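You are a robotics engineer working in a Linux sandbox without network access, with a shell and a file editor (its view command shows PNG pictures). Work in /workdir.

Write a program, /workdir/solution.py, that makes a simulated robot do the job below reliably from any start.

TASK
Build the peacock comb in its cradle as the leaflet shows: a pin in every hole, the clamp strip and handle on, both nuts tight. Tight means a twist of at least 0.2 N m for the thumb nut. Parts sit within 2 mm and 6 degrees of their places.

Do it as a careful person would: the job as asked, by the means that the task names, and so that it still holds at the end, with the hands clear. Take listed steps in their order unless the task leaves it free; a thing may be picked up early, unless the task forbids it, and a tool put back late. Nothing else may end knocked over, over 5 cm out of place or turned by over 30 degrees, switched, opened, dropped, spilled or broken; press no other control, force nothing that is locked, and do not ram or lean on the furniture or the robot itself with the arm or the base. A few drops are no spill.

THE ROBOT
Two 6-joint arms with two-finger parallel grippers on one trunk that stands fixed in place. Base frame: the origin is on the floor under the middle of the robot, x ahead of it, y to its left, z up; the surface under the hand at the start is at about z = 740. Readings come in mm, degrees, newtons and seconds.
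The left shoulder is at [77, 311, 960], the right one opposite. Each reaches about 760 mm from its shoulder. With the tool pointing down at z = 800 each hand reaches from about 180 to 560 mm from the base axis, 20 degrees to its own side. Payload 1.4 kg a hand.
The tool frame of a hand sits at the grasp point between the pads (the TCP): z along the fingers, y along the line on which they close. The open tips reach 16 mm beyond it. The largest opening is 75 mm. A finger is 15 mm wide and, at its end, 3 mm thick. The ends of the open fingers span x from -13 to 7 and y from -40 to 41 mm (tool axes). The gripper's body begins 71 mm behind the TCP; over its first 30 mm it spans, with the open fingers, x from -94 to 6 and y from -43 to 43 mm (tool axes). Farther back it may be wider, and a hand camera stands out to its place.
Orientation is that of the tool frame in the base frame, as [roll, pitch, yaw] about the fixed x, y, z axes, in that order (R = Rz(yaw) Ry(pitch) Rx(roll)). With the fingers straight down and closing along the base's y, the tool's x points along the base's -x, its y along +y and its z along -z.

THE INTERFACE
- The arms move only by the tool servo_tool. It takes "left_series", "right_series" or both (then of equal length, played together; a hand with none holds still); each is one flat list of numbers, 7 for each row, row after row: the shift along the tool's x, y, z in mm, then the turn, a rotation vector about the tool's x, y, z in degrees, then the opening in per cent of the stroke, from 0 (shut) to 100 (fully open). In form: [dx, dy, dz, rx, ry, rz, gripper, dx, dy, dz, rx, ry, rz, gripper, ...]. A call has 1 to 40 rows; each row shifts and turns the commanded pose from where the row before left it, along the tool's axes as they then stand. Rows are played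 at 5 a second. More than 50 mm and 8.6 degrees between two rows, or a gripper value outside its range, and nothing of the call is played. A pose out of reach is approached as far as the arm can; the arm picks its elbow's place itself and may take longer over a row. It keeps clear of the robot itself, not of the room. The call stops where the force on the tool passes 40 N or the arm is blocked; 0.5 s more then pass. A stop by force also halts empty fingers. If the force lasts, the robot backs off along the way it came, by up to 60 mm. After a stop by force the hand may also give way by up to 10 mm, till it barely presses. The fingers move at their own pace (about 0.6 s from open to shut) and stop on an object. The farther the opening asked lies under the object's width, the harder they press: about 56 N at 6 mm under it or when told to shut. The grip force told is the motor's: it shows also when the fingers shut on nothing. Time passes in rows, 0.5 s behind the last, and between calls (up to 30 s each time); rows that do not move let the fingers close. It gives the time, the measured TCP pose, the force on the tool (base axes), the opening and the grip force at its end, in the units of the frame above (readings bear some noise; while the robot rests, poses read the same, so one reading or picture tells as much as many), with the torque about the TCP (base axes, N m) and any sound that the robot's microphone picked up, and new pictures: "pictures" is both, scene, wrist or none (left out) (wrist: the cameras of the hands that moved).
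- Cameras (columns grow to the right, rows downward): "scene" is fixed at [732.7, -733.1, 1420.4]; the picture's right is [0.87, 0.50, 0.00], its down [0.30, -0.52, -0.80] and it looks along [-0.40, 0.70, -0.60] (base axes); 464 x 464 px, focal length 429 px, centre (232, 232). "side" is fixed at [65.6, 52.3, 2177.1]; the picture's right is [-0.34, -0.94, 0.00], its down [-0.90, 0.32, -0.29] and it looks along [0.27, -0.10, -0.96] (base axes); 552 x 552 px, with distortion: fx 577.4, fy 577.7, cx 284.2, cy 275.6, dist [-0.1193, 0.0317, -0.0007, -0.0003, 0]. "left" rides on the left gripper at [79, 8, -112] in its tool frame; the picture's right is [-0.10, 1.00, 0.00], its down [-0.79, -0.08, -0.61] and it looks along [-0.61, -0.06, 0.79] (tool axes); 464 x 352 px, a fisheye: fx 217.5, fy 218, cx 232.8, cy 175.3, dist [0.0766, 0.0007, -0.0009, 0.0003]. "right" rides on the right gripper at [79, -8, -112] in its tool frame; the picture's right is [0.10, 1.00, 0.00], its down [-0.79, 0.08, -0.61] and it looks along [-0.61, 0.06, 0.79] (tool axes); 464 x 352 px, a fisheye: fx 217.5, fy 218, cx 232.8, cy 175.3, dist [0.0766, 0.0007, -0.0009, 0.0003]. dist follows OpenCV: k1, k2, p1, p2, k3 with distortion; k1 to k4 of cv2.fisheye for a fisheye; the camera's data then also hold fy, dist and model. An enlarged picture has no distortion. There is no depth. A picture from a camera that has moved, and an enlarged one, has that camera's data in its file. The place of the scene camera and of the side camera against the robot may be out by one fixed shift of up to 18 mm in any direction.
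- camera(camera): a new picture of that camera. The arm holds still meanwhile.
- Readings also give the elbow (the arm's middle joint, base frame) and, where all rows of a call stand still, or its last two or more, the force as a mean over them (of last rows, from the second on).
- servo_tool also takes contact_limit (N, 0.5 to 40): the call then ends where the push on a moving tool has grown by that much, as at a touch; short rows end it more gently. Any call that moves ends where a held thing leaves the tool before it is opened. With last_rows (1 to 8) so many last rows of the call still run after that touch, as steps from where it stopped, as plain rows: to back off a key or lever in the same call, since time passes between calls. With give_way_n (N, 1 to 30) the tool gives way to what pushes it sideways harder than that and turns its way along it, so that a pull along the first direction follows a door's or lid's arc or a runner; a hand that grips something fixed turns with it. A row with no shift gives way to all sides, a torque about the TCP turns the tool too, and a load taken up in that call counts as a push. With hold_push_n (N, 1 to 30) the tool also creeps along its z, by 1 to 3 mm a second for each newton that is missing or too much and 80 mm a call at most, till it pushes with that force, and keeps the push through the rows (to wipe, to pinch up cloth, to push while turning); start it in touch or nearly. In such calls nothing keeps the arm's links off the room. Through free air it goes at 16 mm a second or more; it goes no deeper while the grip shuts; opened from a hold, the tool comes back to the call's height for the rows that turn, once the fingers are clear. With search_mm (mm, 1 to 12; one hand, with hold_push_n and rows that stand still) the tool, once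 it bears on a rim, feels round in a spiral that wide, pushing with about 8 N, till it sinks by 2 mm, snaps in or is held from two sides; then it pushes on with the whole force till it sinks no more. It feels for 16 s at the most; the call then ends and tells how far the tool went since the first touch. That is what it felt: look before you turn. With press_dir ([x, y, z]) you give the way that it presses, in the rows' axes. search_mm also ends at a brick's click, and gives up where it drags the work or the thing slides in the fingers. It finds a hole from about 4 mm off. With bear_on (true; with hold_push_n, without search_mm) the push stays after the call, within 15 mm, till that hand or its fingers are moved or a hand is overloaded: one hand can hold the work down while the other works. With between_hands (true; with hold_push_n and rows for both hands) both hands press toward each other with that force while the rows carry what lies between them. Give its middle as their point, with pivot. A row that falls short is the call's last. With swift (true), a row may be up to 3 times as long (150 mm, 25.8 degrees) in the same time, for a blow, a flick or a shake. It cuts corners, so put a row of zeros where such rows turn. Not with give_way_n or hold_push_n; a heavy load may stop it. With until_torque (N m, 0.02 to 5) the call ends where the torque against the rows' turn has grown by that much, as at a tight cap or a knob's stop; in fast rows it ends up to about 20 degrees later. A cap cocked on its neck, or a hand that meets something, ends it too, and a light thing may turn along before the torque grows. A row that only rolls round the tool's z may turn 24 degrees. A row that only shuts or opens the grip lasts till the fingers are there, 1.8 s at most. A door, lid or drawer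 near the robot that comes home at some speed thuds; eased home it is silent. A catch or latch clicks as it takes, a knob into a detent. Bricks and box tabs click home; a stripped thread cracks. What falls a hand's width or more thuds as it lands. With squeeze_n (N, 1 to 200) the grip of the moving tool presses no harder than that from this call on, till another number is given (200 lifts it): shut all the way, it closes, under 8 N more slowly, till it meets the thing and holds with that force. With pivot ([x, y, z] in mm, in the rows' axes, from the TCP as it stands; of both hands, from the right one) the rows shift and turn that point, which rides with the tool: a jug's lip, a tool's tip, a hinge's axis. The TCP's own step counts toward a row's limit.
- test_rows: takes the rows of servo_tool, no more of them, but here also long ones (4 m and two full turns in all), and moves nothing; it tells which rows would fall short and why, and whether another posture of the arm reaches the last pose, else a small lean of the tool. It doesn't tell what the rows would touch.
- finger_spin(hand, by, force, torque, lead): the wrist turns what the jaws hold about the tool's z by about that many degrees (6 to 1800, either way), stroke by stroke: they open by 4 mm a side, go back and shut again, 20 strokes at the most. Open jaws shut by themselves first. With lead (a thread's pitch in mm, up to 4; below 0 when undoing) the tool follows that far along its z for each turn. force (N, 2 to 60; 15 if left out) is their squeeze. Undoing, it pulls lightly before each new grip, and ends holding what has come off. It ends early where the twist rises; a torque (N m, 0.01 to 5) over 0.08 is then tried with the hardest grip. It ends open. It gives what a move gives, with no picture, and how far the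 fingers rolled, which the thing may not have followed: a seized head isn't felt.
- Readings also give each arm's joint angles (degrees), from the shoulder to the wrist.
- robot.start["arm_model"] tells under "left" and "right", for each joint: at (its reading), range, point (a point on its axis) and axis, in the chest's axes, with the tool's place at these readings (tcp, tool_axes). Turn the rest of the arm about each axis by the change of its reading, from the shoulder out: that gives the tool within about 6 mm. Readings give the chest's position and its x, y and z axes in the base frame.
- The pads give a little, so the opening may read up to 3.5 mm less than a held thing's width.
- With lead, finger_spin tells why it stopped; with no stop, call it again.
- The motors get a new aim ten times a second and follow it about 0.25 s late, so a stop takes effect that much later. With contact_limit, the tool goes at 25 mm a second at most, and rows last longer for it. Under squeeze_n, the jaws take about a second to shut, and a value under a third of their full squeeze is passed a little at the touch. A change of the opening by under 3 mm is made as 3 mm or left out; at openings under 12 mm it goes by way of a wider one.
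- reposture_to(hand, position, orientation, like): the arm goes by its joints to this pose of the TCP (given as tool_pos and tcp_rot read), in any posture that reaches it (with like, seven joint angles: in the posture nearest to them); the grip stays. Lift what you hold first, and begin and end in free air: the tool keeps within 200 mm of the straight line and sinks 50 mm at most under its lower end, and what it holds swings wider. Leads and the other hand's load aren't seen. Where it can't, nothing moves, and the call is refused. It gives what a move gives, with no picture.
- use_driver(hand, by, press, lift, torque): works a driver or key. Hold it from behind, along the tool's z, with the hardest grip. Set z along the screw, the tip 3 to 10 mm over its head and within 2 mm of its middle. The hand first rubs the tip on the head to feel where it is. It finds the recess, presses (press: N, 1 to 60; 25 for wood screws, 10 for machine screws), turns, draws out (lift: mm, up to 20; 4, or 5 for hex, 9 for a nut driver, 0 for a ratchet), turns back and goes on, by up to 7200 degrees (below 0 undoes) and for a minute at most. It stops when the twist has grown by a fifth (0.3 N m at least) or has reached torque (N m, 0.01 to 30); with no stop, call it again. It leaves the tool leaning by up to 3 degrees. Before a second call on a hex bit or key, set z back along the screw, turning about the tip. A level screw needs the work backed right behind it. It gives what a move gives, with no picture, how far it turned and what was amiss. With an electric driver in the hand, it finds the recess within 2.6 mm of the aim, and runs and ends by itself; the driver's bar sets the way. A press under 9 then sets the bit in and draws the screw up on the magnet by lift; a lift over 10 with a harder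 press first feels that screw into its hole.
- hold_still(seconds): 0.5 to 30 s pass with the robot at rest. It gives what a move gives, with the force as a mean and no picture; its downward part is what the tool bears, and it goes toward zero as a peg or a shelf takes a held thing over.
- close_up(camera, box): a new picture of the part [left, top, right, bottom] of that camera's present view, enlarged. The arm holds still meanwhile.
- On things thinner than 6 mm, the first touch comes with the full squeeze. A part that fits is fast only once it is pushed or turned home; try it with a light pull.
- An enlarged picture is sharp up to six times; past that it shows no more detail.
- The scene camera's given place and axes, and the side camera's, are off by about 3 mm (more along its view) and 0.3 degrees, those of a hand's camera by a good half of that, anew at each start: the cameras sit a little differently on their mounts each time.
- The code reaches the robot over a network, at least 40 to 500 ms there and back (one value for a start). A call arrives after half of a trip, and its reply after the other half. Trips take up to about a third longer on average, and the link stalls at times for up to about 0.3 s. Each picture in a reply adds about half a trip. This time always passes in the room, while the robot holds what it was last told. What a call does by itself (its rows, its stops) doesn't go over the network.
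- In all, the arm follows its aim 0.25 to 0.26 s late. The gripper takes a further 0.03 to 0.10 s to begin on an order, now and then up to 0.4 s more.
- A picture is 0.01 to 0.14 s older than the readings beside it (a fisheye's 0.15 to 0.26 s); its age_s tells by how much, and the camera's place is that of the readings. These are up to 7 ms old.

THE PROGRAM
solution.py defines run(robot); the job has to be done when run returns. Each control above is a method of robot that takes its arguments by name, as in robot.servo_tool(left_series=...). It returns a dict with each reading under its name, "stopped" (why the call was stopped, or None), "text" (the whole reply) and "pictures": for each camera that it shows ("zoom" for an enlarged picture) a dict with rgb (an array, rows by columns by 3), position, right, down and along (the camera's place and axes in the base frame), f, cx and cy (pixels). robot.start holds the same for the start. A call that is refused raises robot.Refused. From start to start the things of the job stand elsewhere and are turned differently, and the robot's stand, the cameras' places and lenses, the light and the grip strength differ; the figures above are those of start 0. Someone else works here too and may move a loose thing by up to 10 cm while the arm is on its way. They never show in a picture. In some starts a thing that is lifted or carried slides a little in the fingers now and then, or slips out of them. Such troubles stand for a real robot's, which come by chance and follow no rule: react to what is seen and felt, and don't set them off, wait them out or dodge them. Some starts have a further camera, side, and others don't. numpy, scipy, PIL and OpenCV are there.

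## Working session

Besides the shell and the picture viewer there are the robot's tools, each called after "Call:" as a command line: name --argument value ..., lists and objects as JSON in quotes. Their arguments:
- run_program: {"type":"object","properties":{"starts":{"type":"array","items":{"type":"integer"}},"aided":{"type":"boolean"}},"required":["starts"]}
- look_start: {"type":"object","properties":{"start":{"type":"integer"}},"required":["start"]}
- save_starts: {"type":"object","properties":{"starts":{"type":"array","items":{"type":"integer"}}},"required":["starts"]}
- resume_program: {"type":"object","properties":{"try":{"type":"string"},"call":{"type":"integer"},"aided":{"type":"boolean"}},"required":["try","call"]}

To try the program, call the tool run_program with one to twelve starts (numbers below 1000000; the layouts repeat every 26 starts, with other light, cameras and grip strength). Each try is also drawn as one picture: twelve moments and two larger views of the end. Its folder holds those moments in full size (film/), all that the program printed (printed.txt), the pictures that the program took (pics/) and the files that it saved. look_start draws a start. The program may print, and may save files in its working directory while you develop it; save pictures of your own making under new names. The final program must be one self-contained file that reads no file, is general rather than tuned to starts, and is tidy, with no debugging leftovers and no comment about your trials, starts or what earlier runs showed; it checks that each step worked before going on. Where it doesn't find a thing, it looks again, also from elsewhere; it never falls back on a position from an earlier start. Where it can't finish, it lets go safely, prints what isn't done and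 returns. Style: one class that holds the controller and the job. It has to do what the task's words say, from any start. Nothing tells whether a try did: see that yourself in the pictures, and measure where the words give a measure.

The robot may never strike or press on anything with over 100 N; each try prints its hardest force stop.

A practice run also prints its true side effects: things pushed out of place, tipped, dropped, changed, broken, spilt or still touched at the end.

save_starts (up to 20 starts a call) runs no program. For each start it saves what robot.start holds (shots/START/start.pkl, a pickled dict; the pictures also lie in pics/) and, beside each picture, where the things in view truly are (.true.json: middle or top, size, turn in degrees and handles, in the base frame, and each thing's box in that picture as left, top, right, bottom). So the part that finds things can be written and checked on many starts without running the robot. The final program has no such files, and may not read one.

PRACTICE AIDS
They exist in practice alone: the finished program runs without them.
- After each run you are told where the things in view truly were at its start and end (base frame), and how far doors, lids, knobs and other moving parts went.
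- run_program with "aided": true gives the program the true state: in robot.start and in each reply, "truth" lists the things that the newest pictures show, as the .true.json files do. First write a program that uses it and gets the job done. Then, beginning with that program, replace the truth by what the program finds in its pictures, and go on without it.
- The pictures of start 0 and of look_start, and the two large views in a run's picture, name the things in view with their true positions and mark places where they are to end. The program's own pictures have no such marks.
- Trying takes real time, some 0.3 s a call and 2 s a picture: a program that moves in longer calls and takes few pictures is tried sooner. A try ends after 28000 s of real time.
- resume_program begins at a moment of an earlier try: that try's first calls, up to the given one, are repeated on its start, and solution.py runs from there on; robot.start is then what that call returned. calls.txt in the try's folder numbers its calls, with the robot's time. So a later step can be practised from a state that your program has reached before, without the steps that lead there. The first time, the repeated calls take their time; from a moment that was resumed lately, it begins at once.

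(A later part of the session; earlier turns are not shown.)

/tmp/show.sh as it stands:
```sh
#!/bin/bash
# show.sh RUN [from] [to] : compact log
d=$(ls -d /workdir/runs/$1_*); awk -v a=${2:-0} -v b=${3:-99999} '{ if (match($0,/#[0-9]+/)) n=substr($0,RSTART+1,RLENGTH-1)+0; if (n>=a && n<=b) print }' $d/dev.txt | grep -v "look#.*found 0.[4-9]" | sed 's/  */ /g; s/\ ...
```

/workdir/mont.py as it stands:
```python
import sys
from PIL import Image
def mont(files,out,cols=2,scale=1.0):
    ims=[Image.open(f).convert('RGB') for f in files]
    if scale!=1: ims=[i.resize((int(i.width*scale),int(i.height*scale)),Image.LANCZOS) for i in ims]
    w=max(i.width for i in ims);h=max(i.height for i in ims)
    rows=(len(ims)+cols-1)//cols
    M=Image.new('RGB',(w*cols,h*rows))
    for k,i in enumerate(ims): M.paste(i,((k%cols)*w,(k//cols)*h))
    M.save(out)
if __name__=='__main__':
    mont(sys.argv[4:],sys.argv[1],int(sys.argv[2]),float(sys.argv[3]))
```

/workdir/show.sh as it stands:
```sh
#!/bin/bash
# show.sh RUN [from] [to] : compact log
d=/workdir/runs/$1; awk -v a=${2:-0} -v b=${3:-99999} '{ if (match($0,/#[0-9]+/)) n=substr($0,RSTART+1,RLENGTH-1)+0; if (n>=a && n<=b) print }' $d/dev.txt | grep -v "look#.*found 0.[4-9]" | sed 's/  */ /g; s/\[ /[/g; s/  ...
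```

```bash
cd /workdir; ./show.sh 028_start26 227 | grep -vE "look#" | cut -c1-170 | tail -22; echo ======; ./show.sh 028_start3 234 300 | grep -vE "look#|snap" | cut -c1-170 | head -70
```

```text
 sits 1.6855133934745572 0.5462756619931497 1.325847065681697
STATE 227 cpu 36 real 359
STATE 227 cpu 36 real 359
 travel room 20.0
#228 l t378 r16 at [-190.9 189.1 1000.4] err [-0.9 -0.9 0.4 -0.1 -0. -0.2] dq [-3.4 -37.5 13.9 45.8 4.9 18.1] F [1.7, -1.6, 0.7] [-0.02, -0.04, -0.05] gap 75.0 0.1
 travel room 20.0
#229 r t382 r12 at [-190.5 -189.6 999.2] err [-0.5 0.4 -0.8 0.1 -0.2 0.2] dq [-5. -5.2 -7.3 32.4 15.7 27.5] F [0.6, 0.0, -0.9] [0.03, -0.05, 0.03] gap 75.0 0.0
 examine clamp strip [-99.6 257.72 753.] -> [-105.13 256.55 759.96] [-0.2 0.02 0.98] merit 0.24 found 0.35 n 624
 snap 57 clamp strip
 examine clamp strip [-105.72 228.21 753.] -> [-103.79 222.15 758.08] [-0.23 0.02 0.97] merit 0.29 found 0.45 n 553
 snap 58 clamp strip
 examine handle [-103.46 -209.61 753.] -> [-105.09 -200.13 752.74] [-0.01 0. 1.] merit 0.59 found 0.59 n 586
 snap 59 handle
 examine thumb nut [-81.65 -47.21 753.] -> [-83.52 -46.36 753.38] [0.08 0. 1.] merit 0.48 found 0.48 n 153
 snap 60 thumb nut
 examine thumb nut [-54.73 -172.82 753.] -> [-55.48 -171.81 753.32] [0.04 -0.02 1.] merit 0.52 found 0.52 n 143
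 snap 61 thumb nut
 sits 245.63409010702497 -61.28320988057567 13.584445536543349
 travel room 20.0
#242 l t396 r19 at [-228.6 459. 1000.5] err [-0.6 -0.5 0.5 -0.1 0.1 -0.1] dq [-58.8 -4.7 4.4 1.5 -9.7 -39.9] F [1.9, 0.1, 0.7] [0.04, -0.03, 0.01] gap 75.0 0.1
 travel room 20.0
#243 r t401 r17 at [-232.7 -419.8 999.5] err [-0.5 0.8 -0.5 -0.1 0. -0.1] dq [-52.5 -2.2 1.9 2.3 -8.6 -33.1] F [2.9, -1.1, 1.3] [-0.02, 0.02, -0.04] gap 75.0 0.0
======
 measure pin [10.7 54.88 809.36] [0.02 -0. 1.] moved [-0.14 -0.17 0.08 -0.57 0.18 0.01] found 0.57 n 125 2
 sits 1.354275613016711 0.5760033097254791 1.233051844750213
STATE 234 cpu 35 real 343
STATE 234 cpu 35 real 343
 travel room 18.7
#235 l t366 r16 at [-190.4 190.2 1000.5] err [-0.4 0.2 0.5 -0.3 -0.2 0.] dq [-7.2 -37. 9.6 48.7 5.4 13.4] F [2.1, -0.9, 0.9] [-0.01, 0.01, -0.03] gap 74.5 0.1
 travel room 20.0
#236 r t370 r12 at [-190.7 -189.9 1000.7] err [-0.7 0. 0.7 0.3 -0.3 0.5] dq [-3.8 -5.4 -7.2 34.1 13.6 29.5] F [-0.8, -0.8, -1.6] [0.04, 0.01, 0.02] gap 74.5 0.1
 examine clamp strip [-99.61 190.91 753.] -> [-105.68 199.98 760.85] [-0.2 -0. 0.98] merit 0.32 found 0.43 n 666
 examine handle [-72.58 -371.46 740.] -> [-74.99 -354.11 748.39] [-0.01 -0.07 1.] merit 0.48 found 0.48 n 586
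 examine thumb nut [-162.41 229.63 753.] -> [-163.6 230. 753.17] [0.03 0.03 1.] merit 0.40 found 0.40 n 151
 examine thumb nut [-171.38 -157.86 753.] -> [-174.54 -154.32 752.87] [0.04 -0.03 1.] merit 0.44 found 0.44 n 165
 sits 226.31036360323967 -59.50050549226398 11.681846843507367
PLAN clamp strip direct left 6.919615852934346 [0.18 -0.5 -0.85] [0. -0.5 -0.87] [0. 0. 820.8]
 travel room 20.0
#247 l t386 r29 at [-116.4 206.9 813.8] err [0.4 0.5 -1.2 -0. 0. 0.2] dq [-13.3 20.5 25.1 -44.1 -31.2 -94.4] F [-0.2, -1.0, 1.7] [0.02, 0.05, 0.03] gap 53.5 0.1
 measure clamp strip [-104.61 199.68 760.39] [-0.21 0. 0.98] moved [1.07 -0.3 -0.46 -0.37 -0.18 -0.1] found 0.49 n 246 1
#249 l t388 r2 at [-110.2 207.3 790.6] err [0.8 1.1 -0.3 0.3 -0.1 -0.] dq [-0.1 4.7 0.5 -5.3 -0.4 -0.3] F [0.4, -1.5, 2.2] [0.02, 0.07, 0.06] gap 53.5 0.1
 measure clamp strip [-104.88 199.6 760.44] [-0.21 -0. 0.98] moved [-0.27 -0.08 0.06 0.14 0.01 0.08] found 0.65 n 246 1
#251 l t391 r3 at [-108.9 205.4 776.8] err [-0.7 -0.6 0.4 0. -0.1 -0.1] dq [0.2 2.9 0.2 -3.2 -0. 0.4] F [-0.1, 1.0, 3.4] [0.02, 0.1, -0.03] gap 53.5 0.1
#252 l t392 r1 at [-108.8 205.1 776.9] err [-0.1 -1. 0.6 -0.5 0.1 0.3] dq [0.3 0. 0. 0. 0.9 -0.4] F [0.4, 0.7, 3.3] [-0.04, 0.14, -0.07] gap 53.5 0.5
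#253 l t393 r1 at [-109. 205. 776.9] err [-0.4 -1.1 0.2 -0.4 0.1 -0.1] dq [0. 0. 0. 0. 0.4 0.] F [-1.5, 0.3, 0.0] [-0.06, -0.03, -0.08] gap 53.5 0.1
#254 l t395 r1 at [-107.8 205.5 777.1] err [0.8 -0.6 0.4 -0.2 -0.2 0.1] dq [0. 0. 0. 0. 0.4 -0.3] F [-0.3, -0.3, 0.2] [0.0, 0.04, 0.01] gap 53.5 0.1
#255 l t396 r1 at [-107.9 205.5 777.] err [0.5 -0.1 1.3 -0.1 -0.1 0.2] dq [0. 0.3 0. 0. 0. -0.2] F [-0.2, 0.6, 3.1] [0.03, 0.09, 0.01] gap 53.5 0.1
#256 l t398 r1 at [-107.9 205.4 776.9] err [0.6 -0.1 1.2 -0.1 -0.1 0.2] dq [0. 0.2 0. 0. 0. -0.2] F [-1.8, -0.4, 3.6] [0.02, 0.05, 0.04] gap 53.5 0.1
#257 l t399 r1 at [-107.6 205.5 777.] err [0.9 -0.5 1.4 -0. -0.1 -0.] dq [-0.1 0.2 0. 0. 0. 0.] F [-2.8, -0.5, 2.9] [0.02, 0.02, 0.01] gap 53.5 0.1
#258 l t400 r1 at [-107.5 205.6 777.] err [0.9 -0. 1.3 -0. -0.1 0.1] dq [0. 0.2 0. 0. 0. 0.] F [-2.9, -0.3, 4.3] [0.05, 0.03, 0.0] gap 53.5 0.3
#259 l t402 r1 at [-107.5 205.5 776.8] err [0.7 -0.1 1.2 -0. -0.1 0.] dq [0. 0.2 0. 0. 0. 0.] F [-3.4, 1.0, 3.8] [0.05, 0.01, -0.05] gap 53.5 0.1
#260 l t403 r0 at [-106.8 205.5 776.5] err [0.7 -0.1 -0.2 -0. -0.1 0.] dq F [-3.3, 0.2, 3.0] [-0.02, 0.0, 0.02] gap 37.4 54.5
 grip [2.39 -2.25 16.95] [-0.49 0. -0.87]
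#262 l t405 r4 at [-107.9 205.8 800.4] err [-1.9 -0. -1.1 -0. 0.6 0.] dq [-0. -4.4 -1.5 5.9 -0. -0.] F [0.5, -0.1, -2.2] [0.03, 0.0, 0.01] gap 37.4 54.1
 travel room 15.0
#263 l t413 r27 at [2.7 8.5 875.5] err [0.5 2.3 -1.8 0.4 -0.2 -0.1] dq [22.2 32.6 -75.1 41.8 2.2 24.9] F [-4.0, 2.4, -0.9] [0.02, -0.02, -0.03] gap 37.4 53.8
 travel room 20.0
#264 r t417 r12 at [-124.7 -113.9 970.4] err [1.5 0.8 -1.1 -0.3 0.1 -0.2] dq [3.3 2.2 10.6 -34.3 -13.6 -29.8] F [0.6, -0.5, 1.8] [-0.03, 0.06, 0.0] gap 74.5 0.0
 measure clamp strip [2.42 2.73 859.57] [-0.03 -0. 1.] moved [1.92 0.46 0.26 -0.25 -1.34 -0.06] found 0.44 n 596 2
 grip [2.7 -0.33 16.5] [-0.49 -0.02 -0.87]
 miss 8.429838536118918
#267 l t419 r2 at [2.3 6. 868.3] err [0.5 0.7 0.4 0.3 -0.1 0.] dq [0. 1.3 -0.7 0. -1.1 0.5] F [-3.0, 1.5, 1.0] [0.04, -0.01, -0.01] gap 37.4 54.3
#268 l t420 r1 at [2.2 5. 870.1] err [0.4 -0.2 1.5 -0. -0.1 -0.] dq [0. 0. 0. 0. -0.3 0.] F [-0.9, 0.0, -0.2] [0.04, -0.02, 0.02] gap 37.4 54.0
#269 l t422 r1 at [2.1 5.2 866.1] err [0.2 -0. -1.9 0.2 0.2 -0.] dq [0. 0.2 0. 0. 0. 0.] F [-5.1, 1.7, -1.0] [-0.02, -0.01, 0.01] gap 37.4 54.2
#270 l t423 r1 at [1.9 5.2 864.6] err [-0.3 0.2 -3.6 0.1 0.2 0.2] dq [0. -0.2 0. 0. 0. 0.2] F [4.0, -0.9, -0.5] [0.01, 0.05, -0.02] gap 37.4 53.8
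#271 l t425 r1 at [-0.4 6.5 863.5] err [-2.2 1.2 -4.5 0.4 0.8 0.1] dq [0. -0.6 0.3 0. 0. -0.4] F [2.3, -1.1, -1.3] [0.0, 0.05, 0.04] gap 37.4 53.9
#272 l t426 r1 at [2.3 5. 867.5] err [0.4 -0.3 -0.7 -0. -0. 0.] dq [0. -0.3 -0.5 0. 0. 0.] F [-3.1, 1.7, -2.3] [-0.04, -0.05, 0.01] gap 37.4 53.6
 measure clamp strip [2.71 -0.96 852.68] [0.02 0.02 1.] moved [0.56 -0.32 1.2 -0.73 1.09 0.33] found 0.29 n 587 2
 grip [1.83 0.21 15.61] [-0.48 0. -0.88]
 miss 2.974914911315272
#276 l t428 r1 at [1.7 5.6 866.1] err [0.2 -0.2 -0.7 -0.1 -0. -0.] dq [0. -0.2 0.5 0. 0. -0.2] F [5.6, -2.5, 0.4] [-0.02, 0.01, 0.0] gap 37.4 53.6
 measure clamp strip [1.58 -0.23 851.35] [0.04 0.02 1.] moved [-0.04 -0.03 -0.12 0.03 1.28 -0.02] found 0.30 n 568 2
 grip [1.86 0.18 15.73] [-0.48 0.02 -0.88]
 miss 1.9966469308497996
#280 l t432 r5 at [1.4 6.2 857.2] err [2. -0.8 4.3 -0.3 -0.7 0.1] dq [0. 1.5 0. 0. 0. 0.] F [0.0, -0.1, 0.9] [0.02, 0.07, 0.04] gap 37.4 53.6
 measure clamp strip [1.05 0.35 842.29] [0.07 0.01 1.] moved [-0.05 0.08 -0.16 -0.02 0.93 -0.01] found 0.31 n 573 2
 grip [2.01 0.13 15.83] [-0.47 0.04 -0.88]
 entered 1.3204075118085064 -2.9332244659664184
#283 l t435 r6 at [-0.6 5.5 841.2] err [0. -0.3 5.5 0. -0.3 0.3] dq [0.9 -3.5 11.6 -11.4 2.4 0.3] F [3.9, -1.3, -0.3] [-0.01, 0.11, 0.0] gap 37.4 53.9
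 measure clamp strip [-0.7 -0.52 825.37] [0.09 -0.01 1.] moved [-0.75 -0.36 -0.93 0.48 5.73 -0.2] found 0.41 n 537 2
 grip [2.11 -0.65 16.8] [-0.48 0.14 -0.87]
#286 l t438 r5 at [-1.1 5.6 872.6] err [-0.4 0.1 -4.5 0.3 0.4 0.1] dq [-0. -1.4 -5.7 7.1 -0. -0.] F [0.0, 0.0, -3.3] [-0.04, -0.02, -0.01] gap 37.4 54.3
 measure clamp strip [-1.53 -0.04 856.36] [0.18 -0.02 0.98] moved [-0.31 0.29 -0.25 0.35 4.36 -0.05] found 0.61 n 573 2
 grip [2.47 -0.98 16.87] [-0.48 0.21 -0.85]
 miss 9.29341793027025
#289 l t442 r10 at [-1.7 6.9 866.2] err [-0.7 0.5 -2.8 0.3 0.7 0.1] dq [0. -4.5 9.5 -9.1 0.2 0.] F [4.8, -2.6, -0.1] [0.0, 0.08, 0.03] gap 37.4 53.8
#290 l t443 r1 at [0.4 5.6 869.2] err [-0.4 -0.1 -0.2 -0. 0.1 -0.] dq [0. 0. -0.6 0. 0. 0.] F [-1.9, 0.7, -0.9] [-0.01, 0.01, 0.02] gap 37.4 54.3
 measure clamp strip [1.2 -0.38 853.71] [0.13 0.01 0.99] moved [-0.06 0.03 0.35 -0.03 0.54 -0.02] found 0.64 n 580 2
 grip [2.33 -1. 16.55] [-0.47 0.22 -0.85]
 miss 3.4136159257510945
#294 l t447 r6 at [-1.5 6.9 856.3] err [0.4 -0.2 2.4 -0.1 -0.1 -0.] dq [0. 1.8 0. 0. 0. 0.] F [0.3, 0.1, 0.4] [0.01, 0.06, 0.0] gap 37.4 54.0
 measure clamp strip [-1.52 1.04 840.5] [0.15 -0.01 0.99] moved [-0.05 -0. -0.04 -0.01 -0.3 -0.04] found 0.53 n 577 2
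 grip [2.34 -1.06 16.59] [-0.47 0.22 -0.85]
```

```bash
cd /workdir; ls runs/028_start3/v05[5-9]* runs/028_start3/v06[0-9]* | tr '\n' ' '; python3 mont.py tmp/a.png 2 0.62 runs/028_start26/v058* $(ls runs/028_start3/v*clamp*.jpg | sed -n '1p;2p;3p;4p;7p;8p')
```

```text
runs/028_start3/v055_pin.jpg runs/028_start3/v056_pin.jpg runs/028_start3/v057_pin.jpg runs/028_start3/v058_clamp_strip.jpg runs/028_start3/v059_handle.jpg runs/028_start3/v060_thumb_nut.jpg runs/028_start3/v061_thumb_nut.jpg runs/028_start3/v062_clamp_strip.jpg runs/028_start3/v063_clamp_strip.jpg runs/028_start3/v064_clamp_strip.jpg runs/028_start3/v065_clamp_strip.jpg runs/028_start3/v066_clamp_strip.jpg runs/028_start3/v067_clamp_strip.jpg runs/028_start3/v068_clamp_strip.jpg runs/028_start3/v069_clamp_strip.jpg 
```

View /workdir/tmp/a.png

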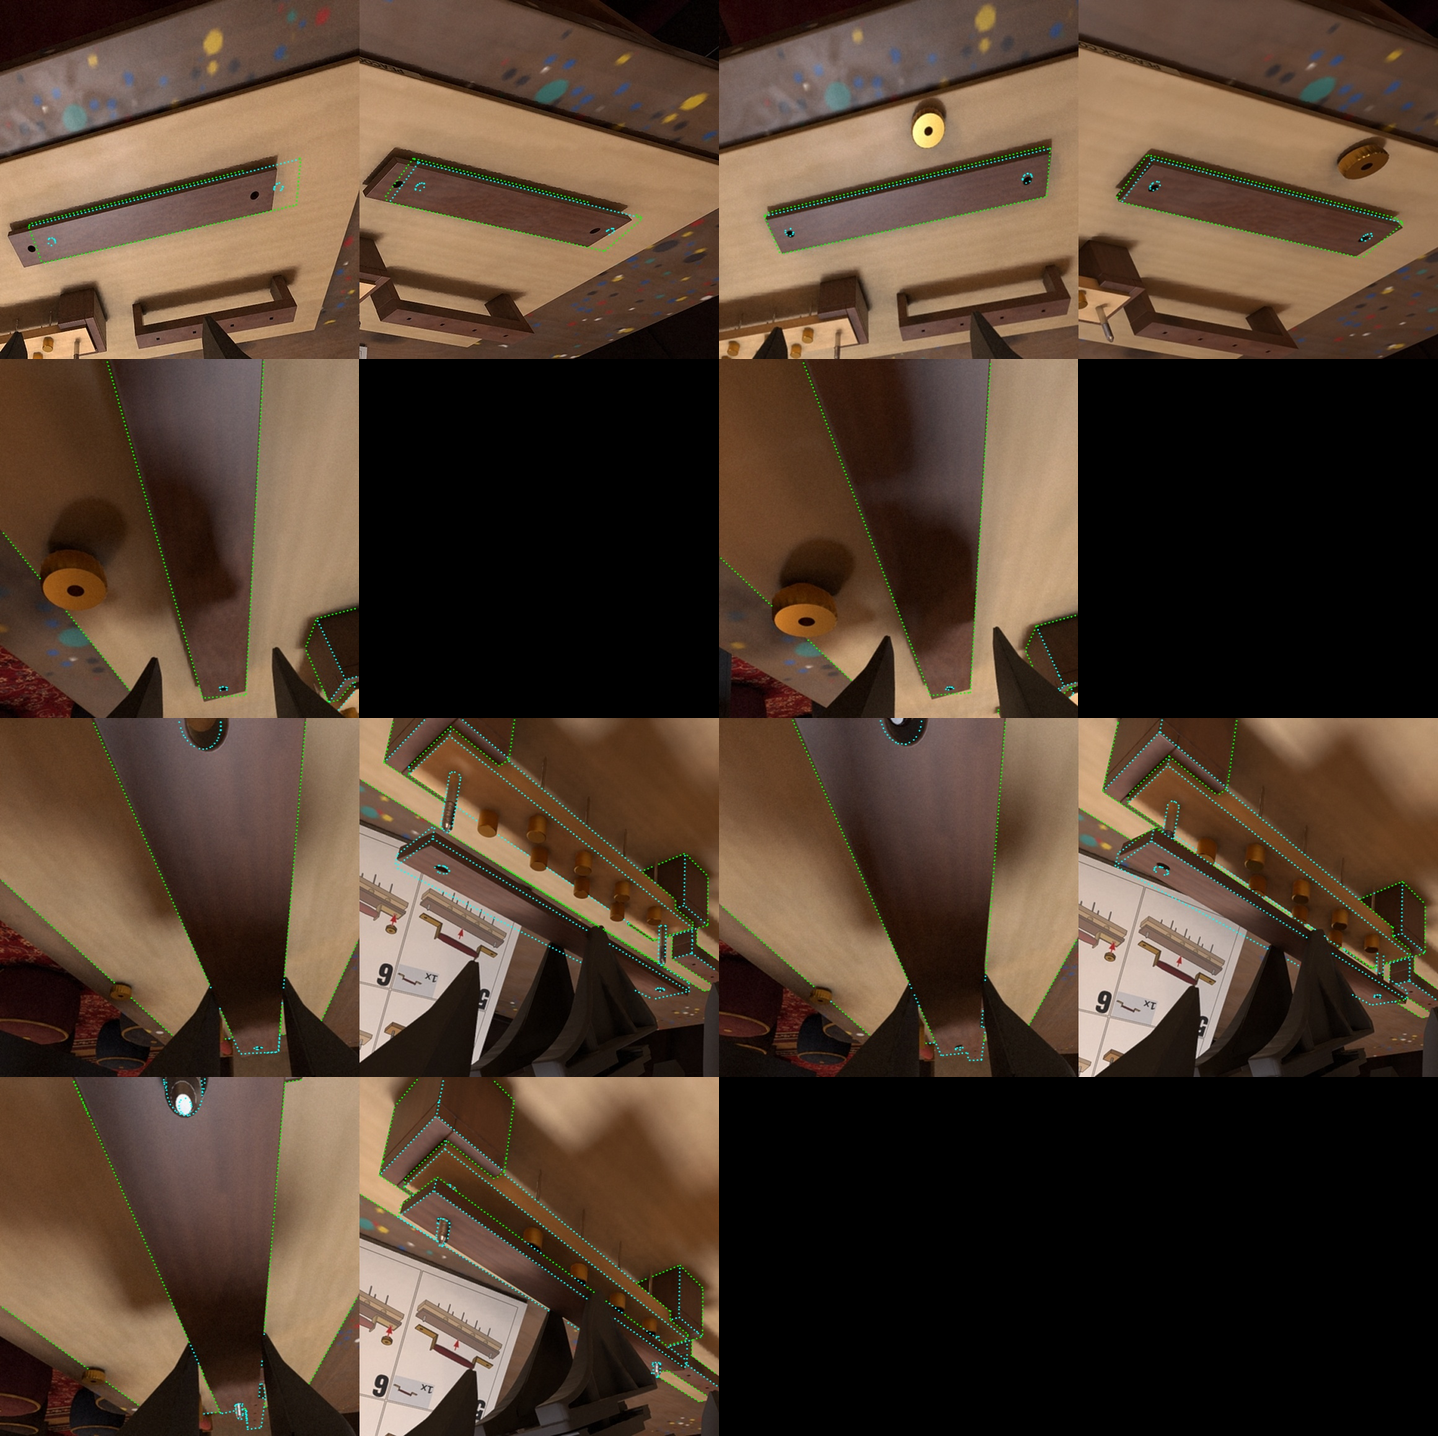

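```bash
cd /workdir; sed -n '245,250p' runs/028_start3/calls.txt | cut -c1-200; grep -l "log.pkl" tmp/*.py; n=$(grep -B3 -m1 "DETOUR" runs/028_start30/dev.txt | head -1); awk '/DETOUR/{f=1} f' runs/028_start30/dev.txt | grep -vE "look#|snap|travel" | sed 's/  */ /g; s/\[ /[/g; s/ rows / r/' | cut -c1-165 | awk '/MISHAP/{c++} {print} c==1{exit}' | head -60
```

```text
245 375.9 s close_up
246 376.0 s close_up
247 386.1 s servo_tool
248 386.3 s close_up
249 388.4 s servo_tool
250 388.6 s close_up
tmp/a.py
tmp/an.py
tmp/drift.py
tmp/t1.py
tmp/t2.py
tmp/t4.py
tmp/t5.py
tmp/t7.py
tmp/t8.py
tmp/t9.py
PLAN thumb nut DETOUR right 2.469942449944911 [0.23 -0.21 -0.95] [0.26 -0.46 -0.85] [-105.63 -88.92 755.05]
#347 r t556 r33 at [-195.6 -88.1 803.5] err [-0.4 0.9 0.4 0.3 0.1 -0.1] dq [9.6 -10.3 39.7 -4.3 32.9 93.3] F [0.7, 1.1, 1.1] [0.01, 0.04, 0.02] gap 41.8 0.1
 measure thumb nut [-184.12 -101.16 747.04] [-0.77 0.08 0.63] moved [0.51 0.33 -0.06 -0.25 2.45 -0.63] found 0.27 n 201 1
#349 r t559 r2 at [-191.6 -92.4 780.1] err [1.7 1.7 0. 0.3 -0.1 0. ] dq [-1.5 4.4 -0.3 -2.3 -1.1 -1. ] F [-1.7, -0.4, 1.1] [-0.01, 0.01, -0.01] gap 41.8 0.0
 wide [-182.84 -101.71 743.06] found 0.33 for 0.23
 measure thumb nut [-182.84 -101.71 743.06] [-0.71 0.08 0.71] moved [1.28 -0.55 -3.99 0.57 5.84 -0.02] found 0.33 n 222 1
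#351 r t561 r4 at [-190.6 -96.4 766.6] err [-0.6 1.9 4.2 0.4 -0.3 -0. ] dq [-2.7 5.4 -3.7 2.1 -3.8 -2.8] F [-3.0, -1.5, 3.0] [0.02, -0.1, 0.0] gap 41.8 0.1
#352 r t563 r1 at [-190. -96.4 766.4] err [0.1 2. 5.1 0.7 -0. -0. ] dq [0. 0.9 0. -0.6 0.6 0. ] F [-1.5, -0.7, 6.1] [0.18, -0.11, 0.03] gap 41.8 0.1
#353 r t564 r1 at [-190. -96.5 766.4] err [0. 1.9 5. 0.4 0.4 -0.1] dq [0. 0.9 0. -0.5 0.5 0. ] F [-2.6, -1.0, 6.7] [0.17, -0.06, 0.05] gap 41.8 0.0
#354 r t566 r1 at [-190. -96.6 766.3] err [-0.1 1.7 5. 0.6 -0. 0. ] dq [0. 0.9 0. -0.5 0.5 0. ] F [-3.2, -1.1, 5.9] [0.18, -0.07, 0.0] gap 41.8 0.2
#355 r t567 r1 at [-190.1 -96.5 766.2] err [-0.1 1.8 4.8 0.6 -0. -0.1] dq [0. 0.9 0. -0.5 0.5 0. ] F [-2.2, -0.9, 7.0] [0.22, -0.08, 0.01] gap 41.8 0.1
#356 r t569 r1 at [-190. -96.7 766.2] err [-0. 1.6 4.9 0.6 0. -0. ] dq [0. 0.9 0. -0.5 0.5 0. ] F [-2.7, -0.5, 7.5] [0.27, -0.08, 0.02] gap 41.6 0.1
#357 r t570 r1 at [-189.9 -96.6 766.2] err [0. 1.7 4.9 0.6 -0. 0. ] dq [0. 0.9 0. -0.5 0.4 0. ] F [-0.8, 0.6, 7.2] [0.22, -0.09, 0.0] gap 41.8 0.0
#358 r t572 r1 at [-189.8 -97. 766.1] err [0.2 1.3 4.8 0.5 -0.1 -0. ] dq [0. 0.9 0. -0.5 0.5 0. ] F [-4.4, -0.5, 8.0] [0.23, -0.12, 0.0] gap 41.8 0.1
#359 r t573 r1 at [-189.8 -97. 766.1] err [0.1 1.3 4.8 0.5 -0.1 -0. ] dq [0. 0.8 0. -0.5 0.3 0. ] F [-1.3, -0.1, 8.3] [0.17, -0.05, 0.0] gap 41.6 0.1
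#360 r t574 r1 at [-190. -96.8 769.8] err [0.1 0. 0.6 -0. 0. 0. ] dq [-0. -0.6 0.1 0.4 -0.1 0. ] F [0.6, 0.6, -1.8] [0.03, 0.03, -0.04] gap 41.8 0.0
#361 r t576 r3 at [-189.6 -96.3 766.9] err [0.4 2.2 5.5 0.1 -0.1 0.4] dq [-0.2 1. 0.7 -1.8 -0. -0.2] F [0.2, 1.0, 7.9] [0.08, -0.03, -0.01] gap 41.8 0.0
#362 r t578 r1 at [-190.1 -96.5 765.9] err [-0.3 1.9 4.6 0.5 0.2 0. ] dq [-0.3 1. 0. -0.5 0. 0. ] F [-3.6, -0.5, 8.0] [0.15, -0.15, 0.01] gap 41.8 0.1
#363 r t579 r1 at [-189.8 -96.6 766. ] err [0. 1.8 4.7 0.4 0.3 -0.1] dq [0. 0.8 0. -0.5 0.6 0. ] F [-2.3, -1.8, 8.7] [0.26, -0.1, 0.02] gap 41.6 0.1
#364 r t581 r1 at [-189.8 -96.8 766. ] err [-0.1 1.5 4.7 0.6 -0. -0. ] dq [0. 0.8 0. -0.4 0.5 0. ] F [-3.1, -1.5, 7.5] [0.27, -0.05, 0.01] gap 41.6 0.0
#365 r t582 r1 at [-189.7 -96.7 766.2] err [0. 1.6 4.8 0.1 0.5 0. ] dq [0. 0.8 0. -0.5 0.4 0. ] F [-2.9, -0.8, 8.6] [0.23, -0.09, 0.01] gap 41.6 0.1
#366 r t584 r1 at [-189.7 -96.7 766.2] err [-0.1 1.4 4.9 0.4 0.3 0.2] dq [0. 0.8 0. -0.5 0.5 0.3] F [-2.6, -1.9, 8.9] [0.31, -0.12, 0.06] gap 41.6 0.0
#367 r t585 r1 at [-189.6 -96.8 766.2] err [-0. 1.3 4.9 0.4 0.2 0.3] dq [0. 0.8 0. -0.5 0.5 0.3] F [-3.0, -2.1, 8.9] [0.23, -0.04, 0.01] gap 41.6 0.1
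#368 r t587 r1 at [-189.6 -96.9 766.2] err [-0.1 1.2 4.9 0.5 0.1 0.2] dq [0. 0.8 0. -0.5 0.4 0.3] F [-3.2, -2.1, 9.3] [0.23, -0.06, 0.06] gap 41.6 0.1
#369 r t588 r1 at [-189.7 -96.8 766.1] err [-0.3 1.3 4.8 0.5 0. 0. ] dq [0. 0.8 0. -0.5 0.4 0.3] F [-3.8, -2.2, 9.8] [0.25, -0.13, 0.03] gap 41.6 0.1
#370 r t590 r1 at [-189.4 -98.1 767.6] err [0.7 -1.3 -1.6 -0.4 -0.4 0.1] dq [0.2 -2. 2.3 -2.1 0.4 0.1] F [1.9, 0.8, -0.6] [0.01, 0.07, 0.03] gap 41.8 0.1
#371 r t591 r2 at [-191. -98. 765.3] err [-1.1 0.5 3.9 0.2 0.5 0.3] dq [-0.3 0.8 0.4 -1.2 -0.6 -0.2] F [-0.6, -0.1, 8.5] [0.1, -0.12, 0.0] gap 41.6 0.1
#372 r t593 r1 at [-191.1 -98.2 765.3] err [-1.1 0.3 3.9 0.2 0.3 0. ] dq [0. 0.6 0. -0.7 0.4 0.4] F [-3.0, -1.2, 9.3] [0.25, -0.1, 0.05] gap 41.6 0.0
#373 r t594 r1 at [-191. -98.2 765.2] err [-1.1 0.3 3.9 0.2 0.3 0.1] dq [0. 0.6 0. -0.7 0.3 0. ] F [-2.6, -1.4, 9.0] [0.25, -0.15, -0.01] gap 41.6 0.1
#374 r t596 r1 at [-191. -98.2 765.1] err [-1.2 0.3 3.8 0.2 0.3 -0. ] dq [0. 0.6 0. -0.7 0.3 0. ] F [-3.3, -1.3, 8.7] [0.26, -0.16, 0.01] gap 41.6 0.1
#375 r t597 r1 at [-190.8 -98.3 765.2] err [-0.9 0.1 3.8 -0.1 0.5 -0.1] dq [0. 0.6 0. -0.7 0.3 0. ] F [-3.6, -2.3, 9.1] [0.3, -0.11, -0.01] gap 41.6 0.0
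#376 r t599 r1 at [-190.7 -98.2 765. ] err [-0.9 0.1 3.7 -0. 0.5 0.1] dq [0. 0.6 0. -0.7 0.3 0.2] F [-2.0, -1.0, 9.5] [0.31, -0.12, 0.02] gap 41.6 0.1
#377 r t600 r1 at [-190.8 -98.2 765.1] err [-1.1 0.2 3.8 0. 0.4 0.1] dq [0. 0.6 0. -0.7 0.2 0. ] F [-2.1, -1.6, 8.1] [0.25, -0.14, -0.04] gap 41.6 0.1
#378 r t602 r1 at [-190.6 -98.3 765.2] err [-1. 0. 3.9 -0. 0.4 0. ] dq [0. 0.6 0. -0.7 0.3 0. ] F [-2.3, -1.4, 8.7] [0.32, -0.13, 0.02] gap 41.6 0.2
#379 r t603 r1 at [-190.6 -98.1 765.3] err [-1. 0.1 4. -0.1 0.6 0.1] dq [0. 0.6 0. -0.7 0.3 0.3] F [-2.8, -0.8, 9.6] [0.3, -0.12, -0.01] gap 41.6 0.0
#380 r t605 r1 at [-188.7 -97.7 769.2] err [1.4 -0.9 0. -0.3 -0.9 -0.3] dq [0.2 -2. 2. -2. 0.3 0.2] F [0.9, 0.0, 0.0] [0.05, 0.1, 0.03] gap 41.8 0.0
#381 r t606 r2 at [-190.9 -97. 765.4] err [-0.9 1.4 4. 0.3 0.3 0.2] dq [-0.3 1.3 0.2 -1. -0.7 -0.6] F [-2.2, -0.4, 8.4] [0.15, -0.16, -0.03] gap 41.6 0.0
#382 r t607 r0 at [-190.9 -97. 765.4] err [0. 0. 0. 0. 0. 0.] dq F [-2.1, -0.8, 9.1] [0.18, -0.19, -0.01] gap 41.6 0.1
#383 r t610 r3 at [-190. -88.4 804.4] err [1.8 0.4 -0.2 0.1 0. -0.1] dq [1.1 -4.4 -3.5 8.1 -0.1 1.1] F [-0.2, -0.3, -1.2] [0.01, 0.0, 0.04] gap 41.8 0.2
MISHAP the fingers missed the thumb nut
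```

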